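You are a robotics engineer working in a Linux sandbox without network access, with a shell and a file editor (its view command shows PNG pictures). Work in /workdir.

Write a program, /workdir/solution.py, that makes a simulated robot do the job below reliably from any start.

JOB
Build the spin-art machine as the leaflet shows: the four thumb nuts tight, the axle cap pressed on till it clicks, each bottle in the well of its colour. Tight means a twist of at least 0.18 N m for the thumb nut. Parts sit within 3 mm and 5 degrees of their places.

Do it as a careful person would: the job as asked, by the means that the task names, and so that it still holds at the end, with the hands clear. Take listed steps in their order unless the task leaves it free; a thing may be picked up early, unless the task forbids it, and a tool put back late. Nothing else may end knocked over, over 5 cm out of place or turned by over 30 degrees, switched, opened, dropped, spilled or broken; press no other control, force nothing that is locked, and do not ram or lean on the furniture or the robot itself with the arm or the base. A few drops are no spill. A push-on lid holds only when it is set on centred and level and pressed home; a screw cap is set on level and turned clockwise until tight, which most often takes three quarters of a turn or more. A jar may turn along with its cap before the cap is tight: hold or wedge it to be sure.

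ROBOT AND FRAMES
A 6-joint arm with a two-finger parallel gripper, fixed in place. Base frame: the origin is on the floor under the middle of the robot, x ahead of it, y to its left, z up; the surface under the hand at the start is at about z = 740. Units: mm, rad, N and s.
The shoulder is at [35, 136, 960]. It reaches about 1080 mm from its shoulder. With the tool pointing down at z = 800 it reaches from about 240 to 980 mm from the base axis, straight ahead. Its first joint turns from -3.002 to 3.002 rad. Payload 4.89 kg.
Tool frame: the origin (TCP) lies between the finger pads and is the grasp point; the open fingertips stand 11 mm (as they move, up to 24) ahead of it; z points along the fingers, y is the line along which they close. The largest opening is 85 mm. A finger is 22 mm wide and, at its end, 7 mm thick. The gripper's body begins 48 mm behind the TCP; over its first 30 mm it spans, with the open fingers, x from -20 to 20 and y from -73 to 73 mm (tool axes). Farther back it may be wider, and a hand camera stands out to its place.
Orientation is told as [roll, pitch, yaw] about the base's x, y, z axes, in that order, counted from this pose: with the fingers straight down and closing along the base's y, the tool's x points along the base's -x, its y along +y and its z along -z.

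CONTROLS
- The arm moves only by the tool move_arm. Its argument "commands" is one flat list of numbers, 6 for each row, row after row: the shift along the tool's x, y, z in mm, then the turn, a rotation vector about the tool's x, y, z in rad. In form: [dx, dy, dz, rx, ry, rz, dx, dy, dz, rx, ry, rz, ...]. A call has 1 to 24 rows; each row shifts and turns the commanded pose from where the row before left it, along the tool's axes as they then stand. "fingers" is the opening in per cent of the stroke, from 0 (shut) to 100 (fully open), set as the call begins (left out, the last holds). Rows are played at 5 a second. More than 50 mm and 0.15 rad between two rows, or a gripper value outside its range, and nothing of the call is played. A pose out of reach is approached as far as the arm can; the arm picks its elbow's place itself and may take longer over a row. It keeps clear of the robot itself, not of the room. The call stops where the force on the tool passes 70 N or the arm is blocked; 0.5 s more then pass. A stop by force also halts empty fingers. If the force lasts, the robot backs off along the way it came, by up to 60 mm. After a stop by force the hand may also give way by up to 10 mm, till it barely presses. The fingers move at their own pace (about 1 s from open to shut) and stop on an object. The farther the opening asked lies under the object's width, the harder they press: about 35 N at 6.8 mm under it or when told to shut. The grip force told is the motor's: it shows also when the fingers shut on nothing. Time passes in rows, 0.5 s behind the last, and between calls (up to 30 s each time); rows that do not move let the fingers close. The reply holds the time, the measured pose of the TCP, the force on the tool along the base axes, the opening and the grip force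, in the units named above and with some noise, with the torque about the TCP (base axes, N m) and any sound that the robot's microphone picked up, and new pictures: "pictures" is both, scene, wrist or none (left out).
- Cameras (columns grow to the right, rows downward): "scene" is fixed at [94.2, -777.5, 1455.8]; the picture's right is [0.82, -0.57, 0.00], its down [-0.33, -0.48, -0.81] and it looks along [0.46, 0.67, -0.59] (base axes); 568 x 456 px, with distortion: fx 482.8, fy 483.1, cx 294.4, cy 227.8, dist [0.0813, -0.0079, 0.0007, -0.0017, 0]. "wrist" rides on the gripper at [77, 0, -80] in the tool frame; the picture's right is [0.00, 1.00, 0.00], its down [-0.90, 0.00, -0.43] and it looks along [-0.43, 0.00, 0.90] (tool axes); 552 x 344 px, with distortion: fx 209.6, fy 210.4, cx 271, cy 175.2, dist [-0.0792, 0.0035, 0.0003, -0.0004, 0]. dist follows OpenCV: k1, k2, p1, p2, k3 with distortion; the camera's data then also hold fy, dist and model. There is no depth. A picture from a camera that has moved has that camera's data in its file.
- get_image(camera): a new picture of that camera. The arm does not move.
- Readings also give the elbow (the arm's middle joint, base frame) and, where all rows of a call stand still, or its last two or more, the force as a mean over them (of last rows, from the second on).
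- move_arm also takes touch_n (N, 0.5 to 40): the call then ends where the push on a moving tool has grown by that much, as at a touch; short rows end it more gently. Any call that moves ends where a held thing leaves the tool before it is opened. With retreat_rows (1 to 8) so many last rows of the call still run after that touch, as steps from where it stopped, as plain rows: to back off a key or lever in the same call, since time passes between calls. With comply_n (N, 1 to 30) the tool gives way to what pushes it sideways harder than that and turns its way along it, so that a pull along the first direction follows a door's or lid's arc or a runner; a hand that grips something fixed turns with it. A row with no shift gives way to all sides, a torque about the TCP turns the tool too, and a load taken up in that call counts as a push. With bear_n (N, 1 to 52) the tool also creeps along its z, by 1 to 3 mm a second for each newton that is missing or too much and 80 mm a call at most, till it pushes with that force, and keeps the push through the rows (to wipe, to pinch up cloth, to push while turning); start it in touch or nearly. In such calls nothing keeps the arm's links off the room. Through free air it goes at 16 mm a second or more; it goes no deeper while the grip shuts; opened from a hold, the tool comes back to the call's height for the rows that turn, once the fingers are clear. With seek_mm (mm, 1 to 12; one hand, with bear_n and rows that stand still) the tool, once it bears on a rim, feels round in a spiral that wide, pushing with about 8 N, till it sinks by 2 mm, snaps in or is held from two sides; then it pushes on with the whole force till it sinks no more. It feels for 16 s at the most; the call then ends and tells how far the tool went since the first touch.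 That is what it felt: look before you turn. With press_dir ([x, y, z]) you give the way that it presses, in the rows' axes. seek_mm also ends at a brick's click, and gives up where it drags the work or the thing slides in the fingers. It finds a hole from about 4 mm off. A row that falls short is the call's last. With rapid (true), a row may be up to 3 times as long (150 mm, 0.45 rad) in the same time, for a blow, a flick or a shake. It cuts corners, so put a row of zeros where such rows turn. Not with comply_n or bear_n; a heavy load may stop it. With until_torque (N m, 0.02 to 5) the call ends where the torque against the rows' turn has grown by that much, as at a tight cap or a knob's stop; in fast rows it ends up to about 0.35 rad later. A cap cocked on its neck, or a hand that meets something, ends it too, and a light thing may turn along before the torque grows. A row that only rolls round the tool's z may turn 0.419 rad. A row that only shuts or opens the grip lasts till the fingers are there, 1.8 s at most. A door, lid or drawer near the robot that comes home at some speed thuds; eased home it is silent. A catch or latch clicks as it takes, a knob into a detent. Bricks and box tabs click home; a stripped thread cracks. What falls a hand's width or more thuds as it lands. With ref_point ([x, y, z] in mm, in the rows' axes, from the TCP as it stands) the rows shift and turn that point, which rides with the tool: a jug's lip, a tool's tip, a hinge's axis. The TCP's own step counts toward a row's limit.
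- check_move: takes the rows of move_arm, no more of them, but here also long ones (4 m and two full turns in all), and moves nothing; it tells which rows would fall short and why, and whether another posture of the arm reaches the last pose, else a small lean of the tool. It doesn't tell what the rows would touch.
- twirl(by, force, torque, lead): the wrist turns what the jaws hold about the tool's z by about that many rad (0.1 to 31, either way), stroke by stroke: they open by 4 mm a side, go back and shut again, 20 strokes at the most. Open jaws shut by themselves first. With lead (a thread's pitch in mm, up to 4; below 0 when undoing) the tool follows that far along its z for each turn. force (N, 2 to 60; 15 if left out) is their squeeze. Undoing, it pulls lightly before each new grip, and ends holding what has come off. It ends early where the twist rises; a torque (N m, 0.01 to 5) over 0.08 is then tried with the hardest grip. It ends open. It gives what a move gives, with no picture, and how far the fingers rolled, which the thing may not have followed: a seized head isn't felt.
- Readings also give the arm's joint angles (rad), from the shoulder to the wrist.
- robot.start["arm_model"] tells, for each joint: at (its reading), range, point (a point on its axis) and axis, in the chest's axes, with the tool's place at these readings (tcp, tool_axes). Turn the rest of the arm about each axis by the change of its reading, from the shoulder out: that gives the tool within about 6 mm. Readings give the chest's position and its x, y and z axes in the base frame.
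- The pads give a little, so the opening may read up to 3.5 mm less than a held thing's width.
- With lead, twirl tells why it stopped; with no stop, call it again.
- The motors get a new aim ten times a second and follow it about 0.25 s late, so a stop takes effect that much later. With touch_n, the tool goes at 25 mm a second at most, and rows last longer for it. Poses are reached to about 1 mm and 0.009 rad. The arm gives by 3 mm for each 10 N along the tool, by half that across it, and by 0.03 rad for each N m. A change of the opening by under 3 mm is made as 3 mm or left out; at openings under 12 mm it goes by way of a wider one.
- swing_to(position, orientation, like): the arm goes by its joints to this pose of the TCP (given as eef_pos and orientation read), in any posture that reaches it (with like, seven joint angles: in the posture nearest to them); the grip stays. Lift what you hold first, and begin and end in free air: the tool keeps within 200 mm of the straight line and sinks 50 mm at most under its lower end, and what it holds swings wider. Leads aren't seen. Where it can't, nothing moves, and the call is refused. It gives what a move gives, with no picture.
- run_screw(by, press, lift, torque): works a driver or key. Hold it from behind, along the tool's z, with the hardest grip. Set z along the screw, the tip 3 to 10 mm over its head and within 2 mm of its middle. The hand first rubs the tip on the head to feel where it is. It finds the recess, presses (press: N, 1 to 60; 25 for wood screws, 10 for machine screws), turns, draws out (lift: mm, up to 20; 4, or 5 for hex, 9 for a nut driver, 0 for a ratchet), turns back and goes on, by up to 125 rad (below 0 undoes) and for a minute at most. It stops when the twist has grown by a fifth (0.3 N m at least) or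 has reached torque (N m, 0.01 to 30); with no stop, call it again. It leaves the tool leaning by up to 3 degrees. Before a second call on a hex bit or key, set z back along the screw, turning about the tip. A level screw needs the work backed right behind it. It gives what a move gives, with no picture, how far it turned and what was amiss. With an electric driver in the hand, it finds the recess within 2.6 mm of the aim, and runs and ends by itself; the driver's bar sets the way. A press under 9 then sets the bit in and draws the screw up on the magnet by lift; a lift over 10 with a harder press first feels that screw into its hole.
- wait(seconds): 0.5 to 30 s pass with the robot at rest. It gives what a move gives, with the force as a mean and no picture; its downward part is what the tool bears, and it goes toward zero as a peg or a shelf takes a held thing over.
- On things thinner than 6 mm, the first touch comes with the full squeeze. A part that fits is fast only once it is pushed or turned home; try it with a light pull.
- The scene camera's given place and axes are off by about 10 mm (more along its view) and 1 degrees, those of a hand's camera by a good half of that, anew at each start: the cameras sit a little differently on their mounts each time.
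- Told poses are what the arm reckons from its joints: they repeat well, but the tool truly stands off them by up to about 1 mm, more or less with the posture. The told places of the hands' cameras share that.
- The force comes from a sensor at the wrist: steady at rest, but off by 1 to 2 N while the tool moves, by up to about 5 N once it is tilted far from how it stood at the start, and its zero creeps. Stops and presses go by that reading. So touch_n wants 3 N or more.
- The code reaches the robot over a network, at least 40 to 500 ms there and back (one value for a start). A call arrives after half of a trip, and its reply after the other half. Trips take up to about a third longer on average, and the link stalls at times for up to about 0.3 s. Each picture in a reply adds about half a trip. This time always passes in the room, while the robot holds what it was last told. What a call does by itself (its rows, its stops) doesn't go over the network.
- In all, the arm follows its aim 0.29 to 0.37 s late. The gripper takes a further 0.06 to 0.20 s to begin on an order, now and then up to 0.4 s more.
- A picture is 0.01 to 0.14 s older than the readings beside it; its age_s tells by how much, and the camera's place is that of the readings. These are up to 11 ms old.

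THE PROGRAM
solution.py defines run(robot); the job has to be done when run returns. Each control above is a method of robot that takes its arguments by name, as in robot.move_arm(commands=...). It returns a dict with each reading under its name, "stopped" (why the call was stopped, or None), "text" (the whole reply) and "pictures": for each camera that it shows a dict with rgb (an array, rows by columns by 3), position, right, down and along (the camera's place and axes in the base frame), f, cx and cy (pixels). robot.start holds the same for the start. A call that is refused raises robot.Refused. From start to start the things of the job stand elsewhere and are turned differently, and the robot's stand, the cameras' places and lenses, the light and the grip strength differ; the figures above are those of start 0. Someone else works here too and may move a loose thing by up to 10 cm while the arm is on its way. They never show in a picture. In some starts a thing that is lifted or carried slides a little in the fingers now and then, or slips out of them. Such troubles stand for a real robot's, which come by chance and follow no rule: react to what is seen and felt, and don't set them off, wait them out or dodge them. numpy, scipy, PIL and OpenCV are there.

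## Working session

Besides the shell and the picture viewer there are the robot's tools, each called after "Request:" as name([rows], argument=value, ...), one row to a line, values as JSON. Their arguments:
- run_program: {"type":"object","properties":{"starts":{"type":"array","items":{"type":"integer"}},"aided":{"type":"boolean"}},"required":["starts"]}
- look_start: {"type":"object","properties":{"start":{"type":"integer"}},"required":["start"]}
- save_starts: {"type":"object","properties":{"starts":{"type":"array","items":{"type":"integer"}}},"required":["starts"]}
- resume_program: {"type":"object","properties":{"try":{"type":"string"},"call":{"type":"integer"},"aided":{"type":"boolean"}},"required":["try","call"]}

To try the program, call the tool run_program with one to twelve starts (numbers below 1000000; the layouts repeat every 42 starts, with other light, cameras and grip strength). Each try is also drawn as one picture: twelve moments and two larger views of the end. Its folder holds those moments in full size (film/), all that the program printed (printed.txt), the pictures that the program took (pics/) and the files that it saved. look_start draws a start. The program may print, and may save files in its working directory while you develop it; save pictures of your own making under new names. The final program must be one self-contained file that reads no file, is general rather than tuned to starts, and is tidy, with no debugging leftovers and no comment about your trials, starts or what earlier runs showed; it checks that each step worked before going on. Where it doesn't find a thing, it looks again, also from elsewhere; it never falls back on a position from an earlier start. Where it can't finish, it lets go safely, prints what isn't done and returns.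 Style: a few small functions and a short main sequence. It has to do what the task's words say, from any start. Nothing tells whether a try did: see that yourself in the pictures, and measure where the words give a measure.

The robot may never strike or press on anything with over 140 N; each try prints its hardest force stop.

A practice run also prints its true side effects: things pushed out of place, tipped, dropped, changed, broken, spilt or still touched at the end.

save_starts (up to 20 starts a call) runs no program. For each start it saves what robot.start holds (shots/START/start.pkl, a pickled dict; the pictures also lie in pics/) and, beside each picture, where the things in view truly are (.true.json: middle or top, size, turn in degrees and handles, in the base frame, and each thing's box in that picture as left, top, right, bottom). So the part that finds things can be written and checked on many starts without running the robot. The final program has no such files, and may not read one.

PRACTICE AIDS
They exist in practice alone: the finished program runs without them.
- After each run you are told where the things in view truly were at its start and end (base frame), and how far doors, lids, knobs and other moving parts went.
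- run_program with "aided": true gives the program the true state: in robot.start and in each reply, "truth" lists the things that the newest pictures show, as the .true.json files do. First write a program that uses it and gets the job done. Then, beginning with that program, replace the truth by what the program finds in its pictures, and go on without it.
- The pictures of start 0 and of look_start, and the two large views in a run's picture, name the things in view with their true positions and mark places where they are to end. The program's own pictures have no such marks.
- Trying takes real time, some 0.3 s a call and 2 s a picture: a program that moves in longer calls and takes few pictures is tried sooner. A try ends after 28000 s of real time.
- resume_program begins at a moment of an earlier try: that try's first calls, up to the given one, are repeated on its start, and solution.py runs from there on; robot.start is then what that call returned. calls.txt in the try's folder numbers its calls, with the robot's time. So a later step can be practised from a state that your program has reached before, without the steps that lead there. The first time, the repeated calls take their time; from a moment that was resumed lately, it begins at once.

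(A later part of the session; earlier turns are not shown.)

View /workdir/runs/033_start237/film.png

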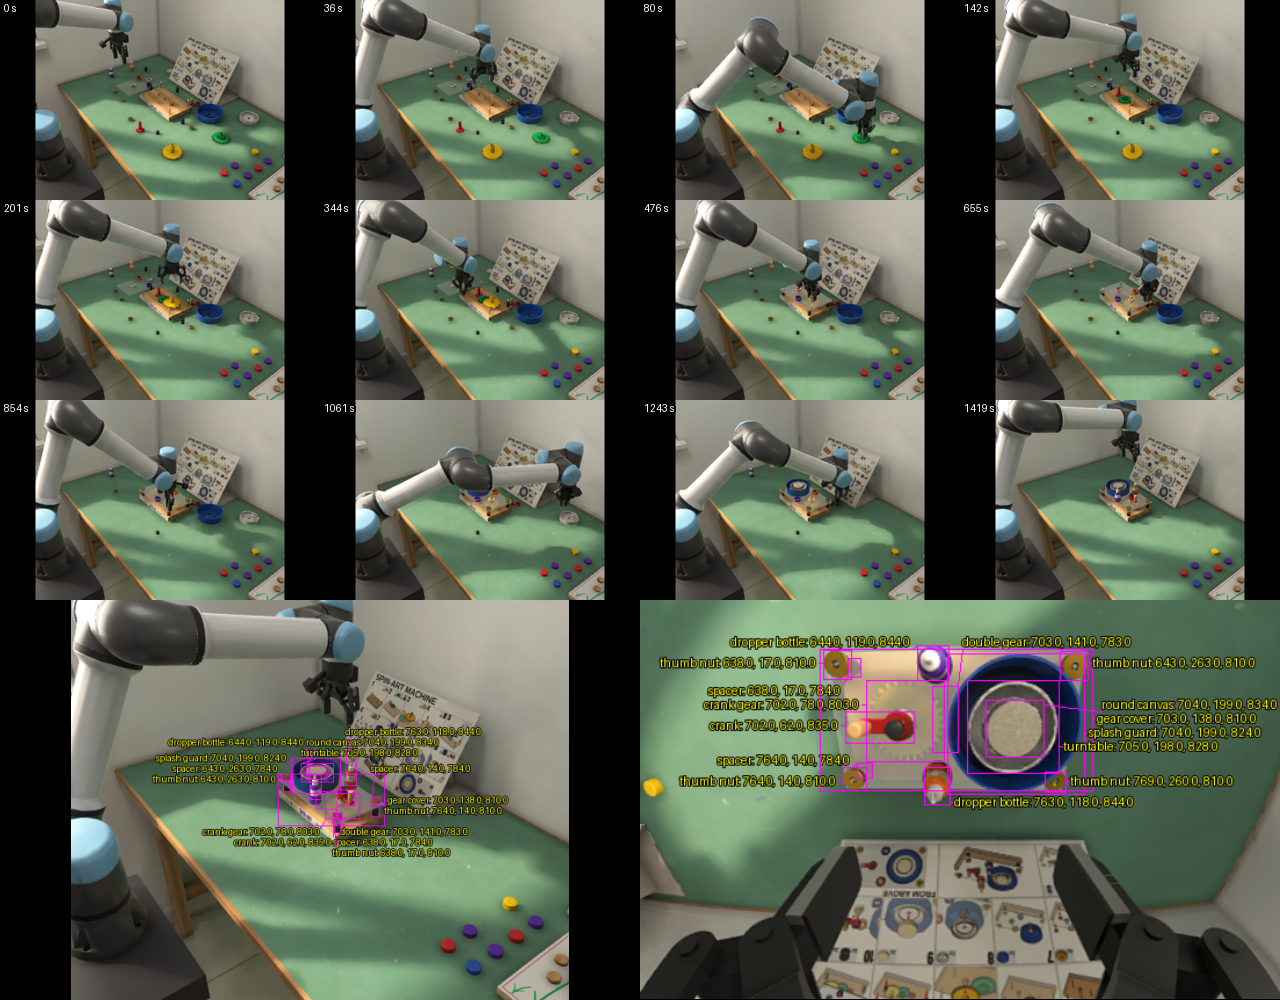

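```bash
cd /workdir; grep -n "def tighten" -A48 solution.py; grep -n "snap" -B22 -A14 solution.py | head -120; grep -n "^def run" -B60 -A40 solution.py
```

```text
1418:    def tighten(self):
1419-        """Twists a seated nut, with the hardest grip, up to a torque in N m. Where the fingers slip, it aims lower."""
1420-        arm = self.arm
1421-        for aim in (.27, .22, .2, .19, .19):
1422-            arm.roll_to(min(arm.reply['joint angles'][-1], 1), .41, opening=35)
1423-            arm.grip(0)
1424-            if arm.width < 22:
1425-                raise Trouble('the thumb nut is not in the fingers')
1426-            stopped = arm.roll_to(arm.reply['joint angles'][-1] + .68, .03, until_torque=aim)
1427-            if 'torque' in str(stopped):
1428-                return
1429-        raise Trouble('the thumb nut is not tight')
1430-
1431-    def press_cap(self):
1432-        """Presses on the cap with the shut fingertips, harder and harder, until it clicks."""
1433-        arm = self.arm
1434-        top = hand(*carry(self.part.pose, (0, 0, 15 + finger_length(0))), stance(arm.pose)[3])
1435-        arm.go(raised(top, max(arm.pose[2, 3] - top[2, 3], 12)), opening=0)
1436-        arm.go(raised(top, 6))
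1437-        arm.move(raised(top, -4), step=2, touch_n=4)
1438-        pushed = 0
1439-        while 'snap' not in arm.sounds and arm.reply['ft_force'][2] < 56 and pushed < 32:
1440-            arm.play([[0, 0, 2.5, 0, 0, 0], STILL])
1441-            pushed += 2.5
1442-        arm.play([[0, 0, -pushed / 3 - 8, 0, 0, 0]] * 3)
1443-        arm.grip(30)
1444-        if 'snap' not in arm.sounds:
1445-            raise Trouble('the axle cap did not click')
1446-
1447-    def seat_of(self, step):
1448-        keys = [heading(part.pose) - heading(self.bench.board) for part in self.bench.mounted if part.name == step.key]
1449-        return self.bench.board @ frame(*step.place, step.seat, wrap(sum(keys), PI / 3))
1450-
1451-    def fetch(self, seat):
1452-        """Takes the part the way it is mounted, by way of a free spot if it has to."""
1453-        for _ in range(5):
1454-            if self.pick(seat):
1455-                return
1456-            self.set_aside(seat)
1457-        raise Trouble(f'the {self.part.name} cannot be taken upright')
1458-
1459-    def put_on(self, step):
1460-        """Puts the part on its seat, lets go, and makes sure that it is there."""
1461-        arm, part, seat = self.arm, self.part, self.seat_of(step)
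1462-        self.fetch(seat)
1463-        arm.sounds = ''
1464-        seat = self.insert(step, seat)
1465-        if step.name == 'crank':
1466-            seat = frame(*seat[:3, 3], heading(self.bench.board))
1417-
1418-    def tighten(self):
1419-        """Twists a seated nut, with the hardest grip, up to a torque in N m. Where the fingers slip, it aims lower."""
1420-        arm = self.arm
1421-        for aim in (.27, .22, .2, .19, .19):
1422-            arm.roll_to(min(arm.reply['joint angles'][-1], 1), .41, opening=35)
1423-            arm.grip(0)
1424-            if arm.width < 22:
1425-                raise Trouble('the thumb nut is not in the fingers')
1426-            stopped = arm.roll_to(arm.reply['joint angles'][-1] + .68, .03, until_torque=aim)
1427-            if 'torque' in str(stopped):
1428-                return
1429-        raise Trouble('the thumb nut is not tight')
1430-
1431-    def press_cap(self):
1432-        """Presses on the cap with the shut fingertips, harder and harder, until it clicks."""
1433-        arm = self.arm
1434-        top = hand(*carry(self.part.pose, (0, 0, 15 + finger_length(0))), stance(arm.pose)[3])
1435-        arm.go(raised(top, max(arm.pose[2, 3] - top[2, 3], 12)), opening=0)
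1436-        arm.go(raised(top, 6))
1437-        arm.move(raised(top, -4), step=2, touch_n=4)
1438-        pushed = 0
1439:        while 'snap' not in arm.sounds and arm.reply['ft_force'][2] < 56 and pushed < 32:
1440-            arm.play([[0, 0, 2.5, 0, 0, 0], STILL])
1441-            pushed += 2.5
1442-        arm.play([[0, 0, -pushed / 3 - 8, 0, 0, 0]] * 3)
1443-        arm.grip(30)
1444:        if 'snap' not in arm.sounds:
1445-            raise Trouble('the axle cap did not click')
1446-
1447-    def seat_of(self, step):
1448-        keys = [heading(part.pose) - heading(self.bench.board) for part in self.bench.mounted if part.name == step.key]
1449-        return self.bench.board @ frame(*step.place, step.seat, wrap(sum(keys), PI / 3))
1450-
1451-    def fetch(self, seat):
1452-        """Takes the part the way it is mounted, by way of a free spot if it has to."""
1453-        for _ in range(5):
1454-            if self.pick(seat):
1455-                return
1456-            self.set_aside(seat)
1457-        raise Trouble(f'the {self.part.name} cannot be taken upright')
1458-
1525-                    self.finish(step)
1526-                else:
1527-                    self.put_on(step)
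1528-                return True
1529-            except (Trouble, self.arm.robot.Refused) as trouble:
1530-                print(f'{step.name}: {trouble}')
1531-        if self.holding():
1532-            self.set_aside(seat)
1533-        return False
1534-
1535-
1536-# ---------------------------------------------------------------- getting ready
1537-
1538-def find_board(arm):
1539-    for x, y in ((560, 130), (680, 130), (560, -100), (560, 350), (440, 130)):
1540-        arm.go(hand(x, y, 1100), opening=85)
1541-        board = rough_board(arm.look())
1542-        if board is not None:
1543-            return board
1544-    raise Trouble('the board is not to be seen')
1545-
1546-
1547-def feel_height(arm, spot):
1548-    above = hand(*spot[:3, 3], wrap(heading(spot) + PI / 2, PI)) @ frame(z=-finger_length(0))
1549-    arm.go(raised(above, 100), opening=0)
1550-    arm.go(raised(above, 14))
1551-    touched = arm.move(raised(above, -8), step=1, touch_n=4)
1552-    height = arm.pose[2, 3] - finger_length(0)
1553-    arm.go(raised(above, 100))
1554-    if not touched:
1555-        raise Trouble('the board is not felt')
1556-    return height
1557-
1558-
1559-def set_up(arm):
1560-    """Finds the board, the camera's true place on the hand, and the parts."""
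1561-    board = find_board(arm)
1562-    wide, close = look_around(arm, board), []
1563-    for z, yaw in ((1000, 0), (890, 0), (890, 1.3), (890, 2.4), (890, -1.3)):
1564-        arm.go(hand(*board[:2, 3], z, yaw))
1565-        close.append(arm.look())
1566-    board, arm.trim, _ = fit_board(wide + close, board, arm.trim, calibrate=True)
1567-    board = max(board, board @ frame(turn=PI), key=lambda pose: lock(close, BOARD[:2], pose, 2.4)[1])
1568-    board[2, 3] = feel_height(arm, board @ frame(-20, 45))
1569-    board, arm.trim, agree = fit_board(wide + close, board, arm.trim, calibrate=True)
1570-    if agree < 400:
1571-        raise Trouble('the board is not seen well enough')
1572-    bench = Bench(board)
1573-    bench.survey(wide, [step.name for step in STEPS])
1574-    return bench
1575-
1576-
1577-def withdraw(arm):
1578-    """Sets down what the hand may still hold, opens it and lifts it clear of everything."""
1579-    if arm.gripping():
1580-        arm.move(raised(arm.pose, TABLE - arm.pose[2, 3]), step=2.5, touch_n=3)
1581-    arm.grip(arm.width + GAP)
1582-    arm.move(drawn_in(raised(arm.pose, max(1020 - arm.pose[2, 3], 0))))
1583-
1584-
1585:def run(robot):
1586-    arm, steps = Arm(robot), list(STEPS)
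1587-    try:
1588-        builder = Builder(arm, set_up(arm))
1589-        while steps and builder.mount(steps[0]):
1590-            steps.pop(0)
1591-    except (Trouble, robot.Refused) as trouble:
1592-        print(f'Stopped: {trouble}')
1593-    withdraw(arm)
1594-    print('Not done: ' + ', '.join(step.name for step in steps) if steps else 'The machine is built.')
```

```bash
cd /workdir; ls runs/033_start200/pics | tail -6; cat > /tmp/mont.py <<'E'
import glob, cv2, numpy as np
tiles=[]
for d in sorted(glob.glob('runs/033_start*')):
    im=cv2.imread(d+'/film.png')
    t=im[630:830,790:1130]
    t=cv2.resize(t,None,fx=1.5,fy=1.5,interpolation=cv2.INTER_CUBIC)
    cv2.putText(t,d[-3:],(4,20),0,.7,(255,255,255),2)
    tiles.append(t)
cv2.imwrite('/workdir/ends033.png',np.vstack([np.hstack(tiles[i:i+3]) for i in range(0,12,3)]))
tiles=[]
for d in sorted(glob.glob('runs/033_start*')):
    f=sorted(glob.glob(d+'/pics/*wrist.png'),key=lambda s:int(s.split('/')[-1].split('_')[0]))[-1]
    t=cv2.imread(f); cv2.putText(t,d[-3:],(4,20),0,.7,(255,255,255),2)
    tiles.append(t)
cv2.imwrite('/workdir/last033.png',np.vstack([np.hstack(tiles[i:i+3]) for i in range(0,12,3)]))
E
python /tmp/mont.py; for d in runs/033_start*; do cmp $d/solution.py solution.py; echo "$d $(tail -1 $d/printed.txt)"; done; grep -c "held thing left" runs/033_start*/printed.txt
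```

```text
533_wrist.json
533_wrist.png
540_wrist.json
540_wrist.png
542_wrist.json
542_wrist.png
runs/033_start200 The machine is built.
runs/033_start203 The machine is built.
runs/033_start207 The machine is built.
runs/033_start211 The machine is built.
runs/033_start214 The machine is built.
runs/033_start218 The machine is built.
runs/033_start222 The machine is built.
runs/033_start225 The machine is built.
runs/033_start229 The machine is built.
runs/033_start233 The machine is built.
runs/033_start237 The machine is built.
runs/033_start240 The machine is built.
runs/033_start200/printed.txt:0
runs/033_start203/printed.txt:1
runs/033_start207/printed.txt:2
runs/033_start211/printed.txt:2
runs/033_start214/printed.txt:1
runs/033_start218/printed.txt:0
runs/033_start222/printed.txt:1
runs/033_start225/printed.txt:0
runs/033_start229/printed.txt:3
runs/033_start233/printed.txt:0
runs/033_start237/printed.txt:1
runs/033_start240/printed.txt:0
```

View /workdir/ends033.png

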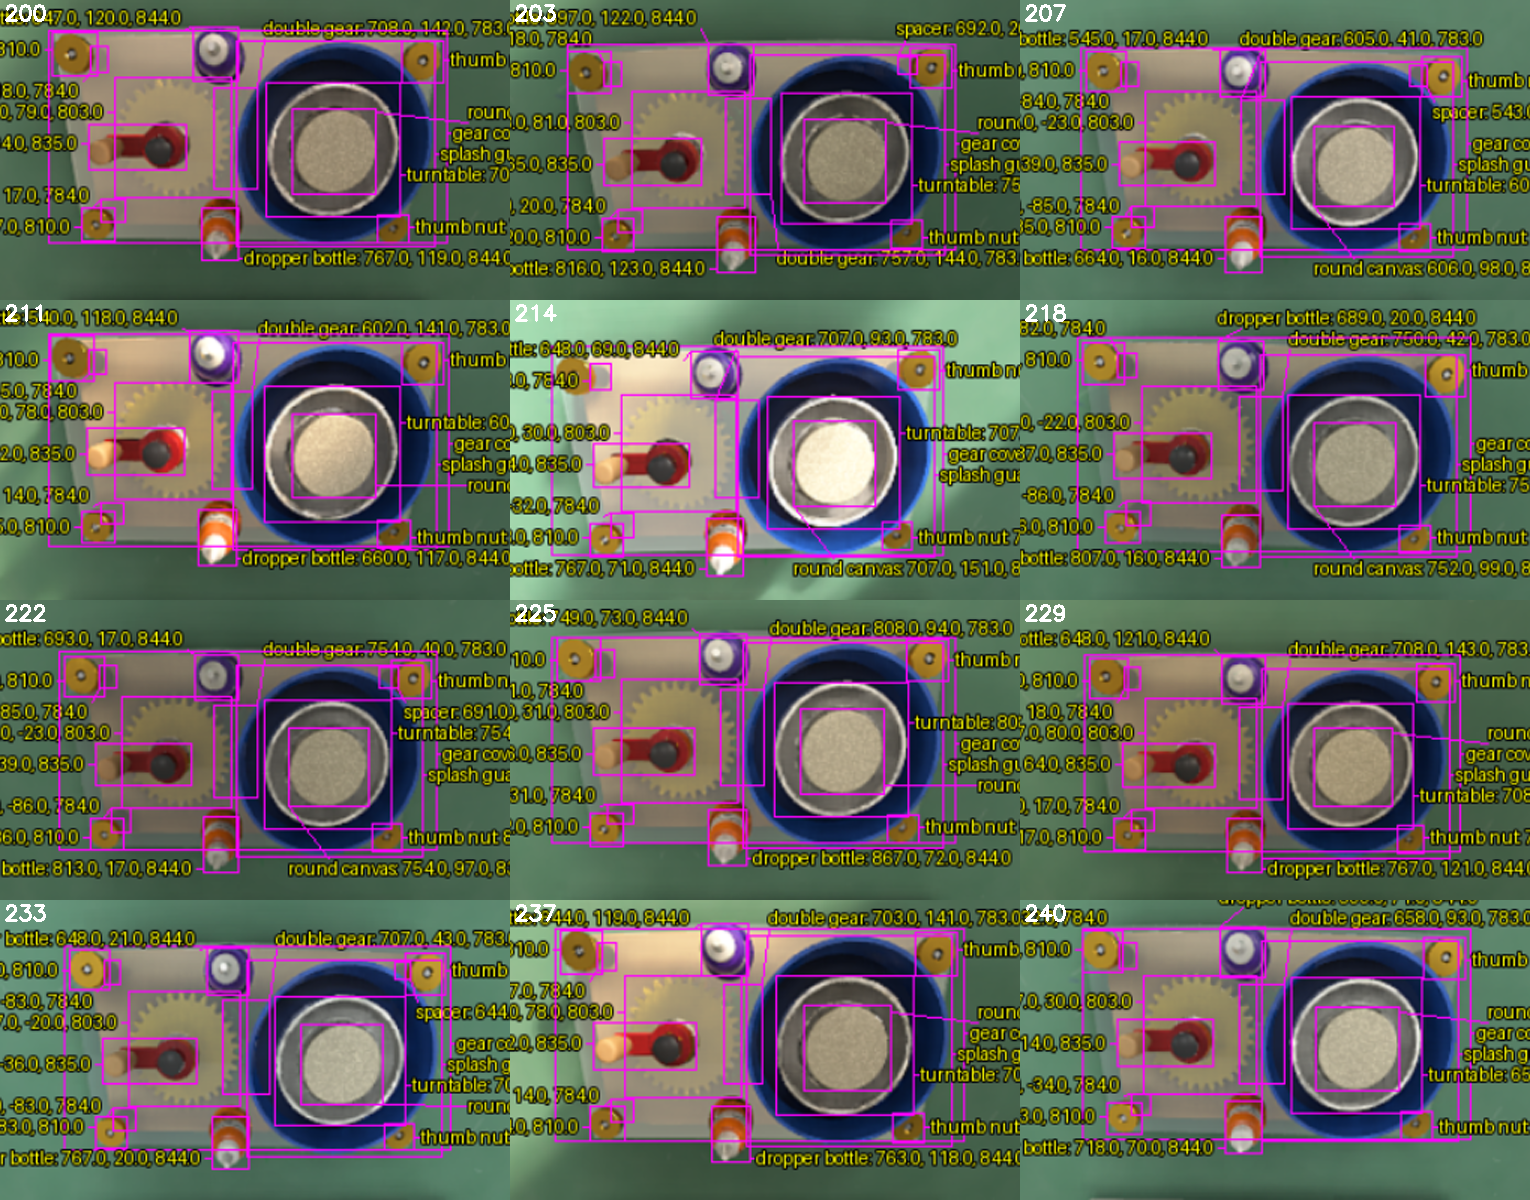

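View /workdir/last033.png

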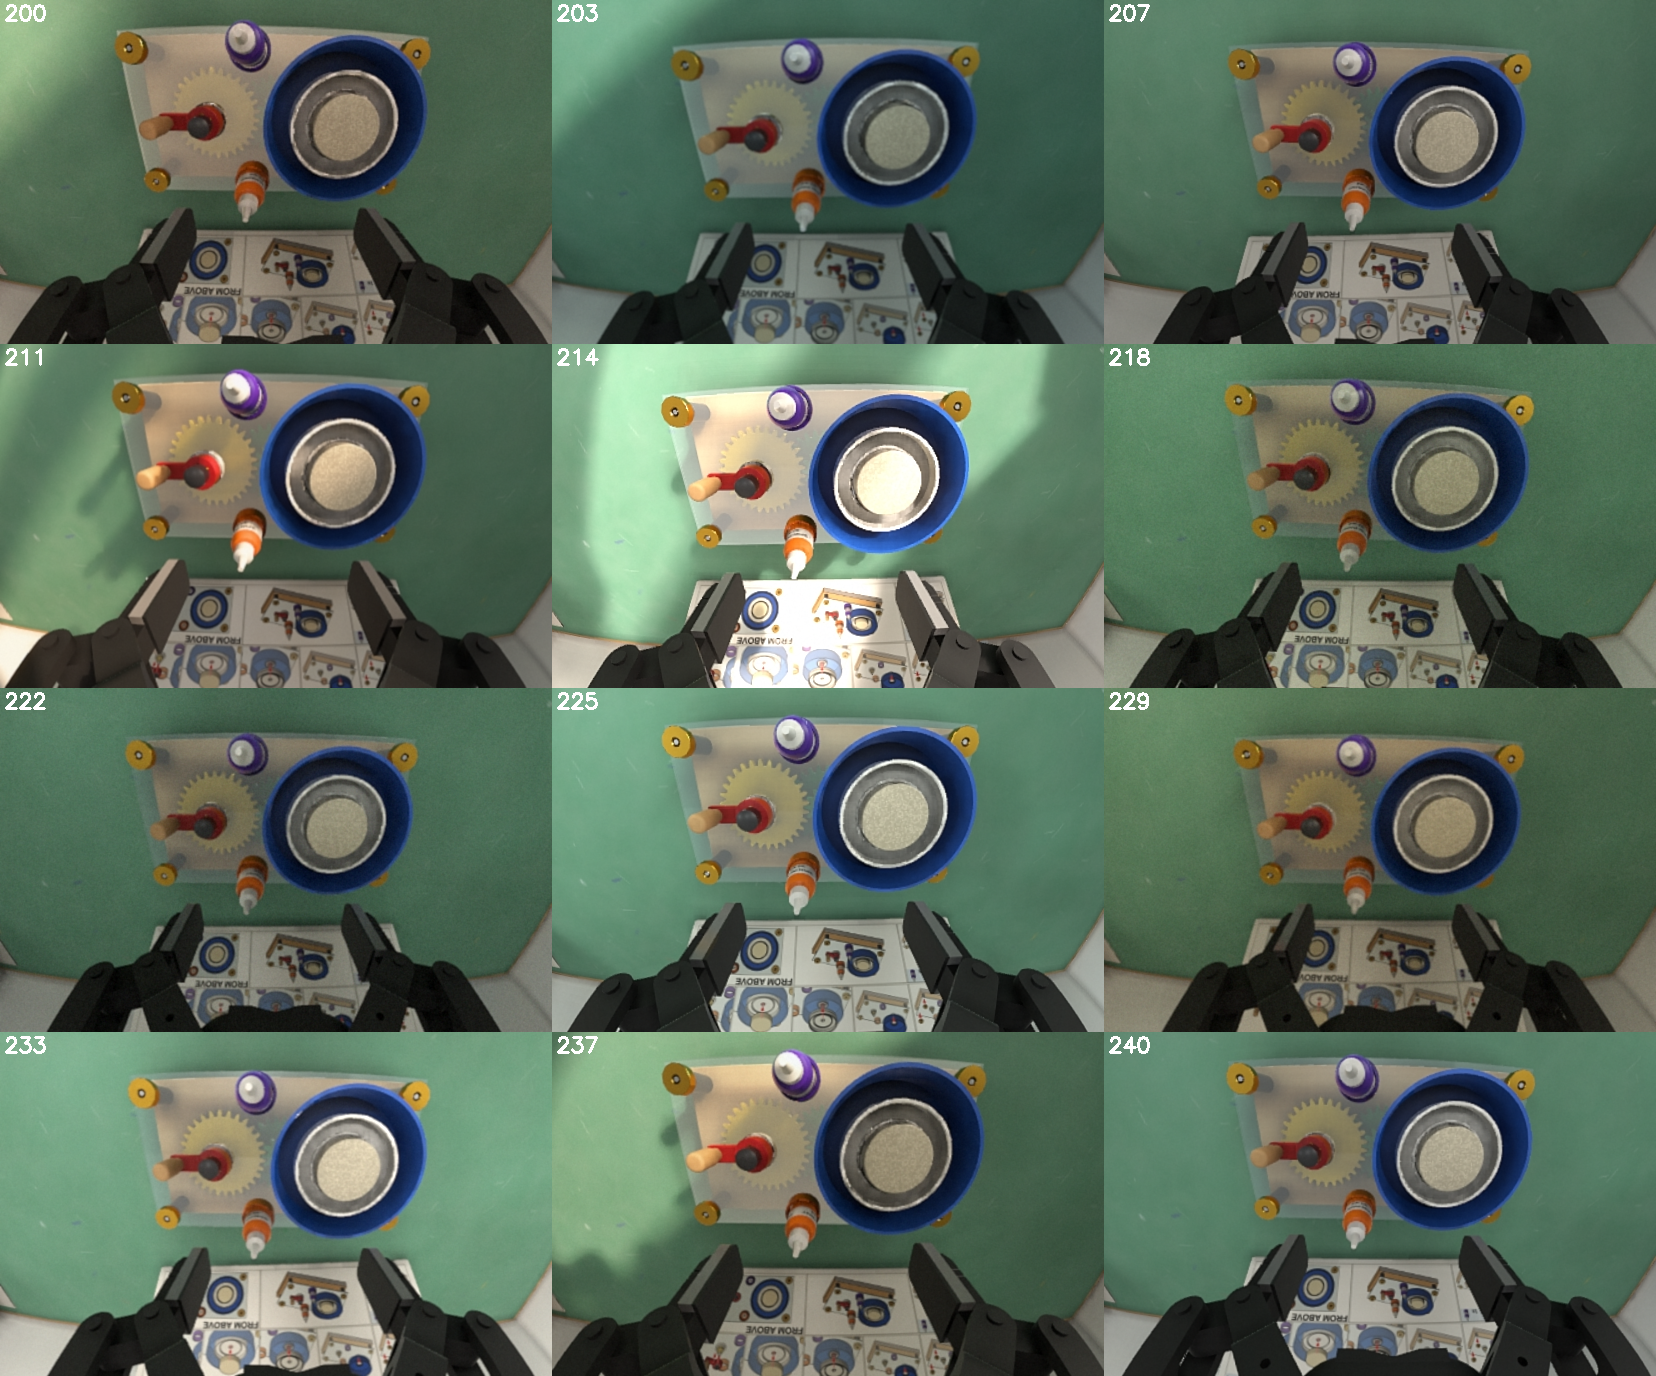

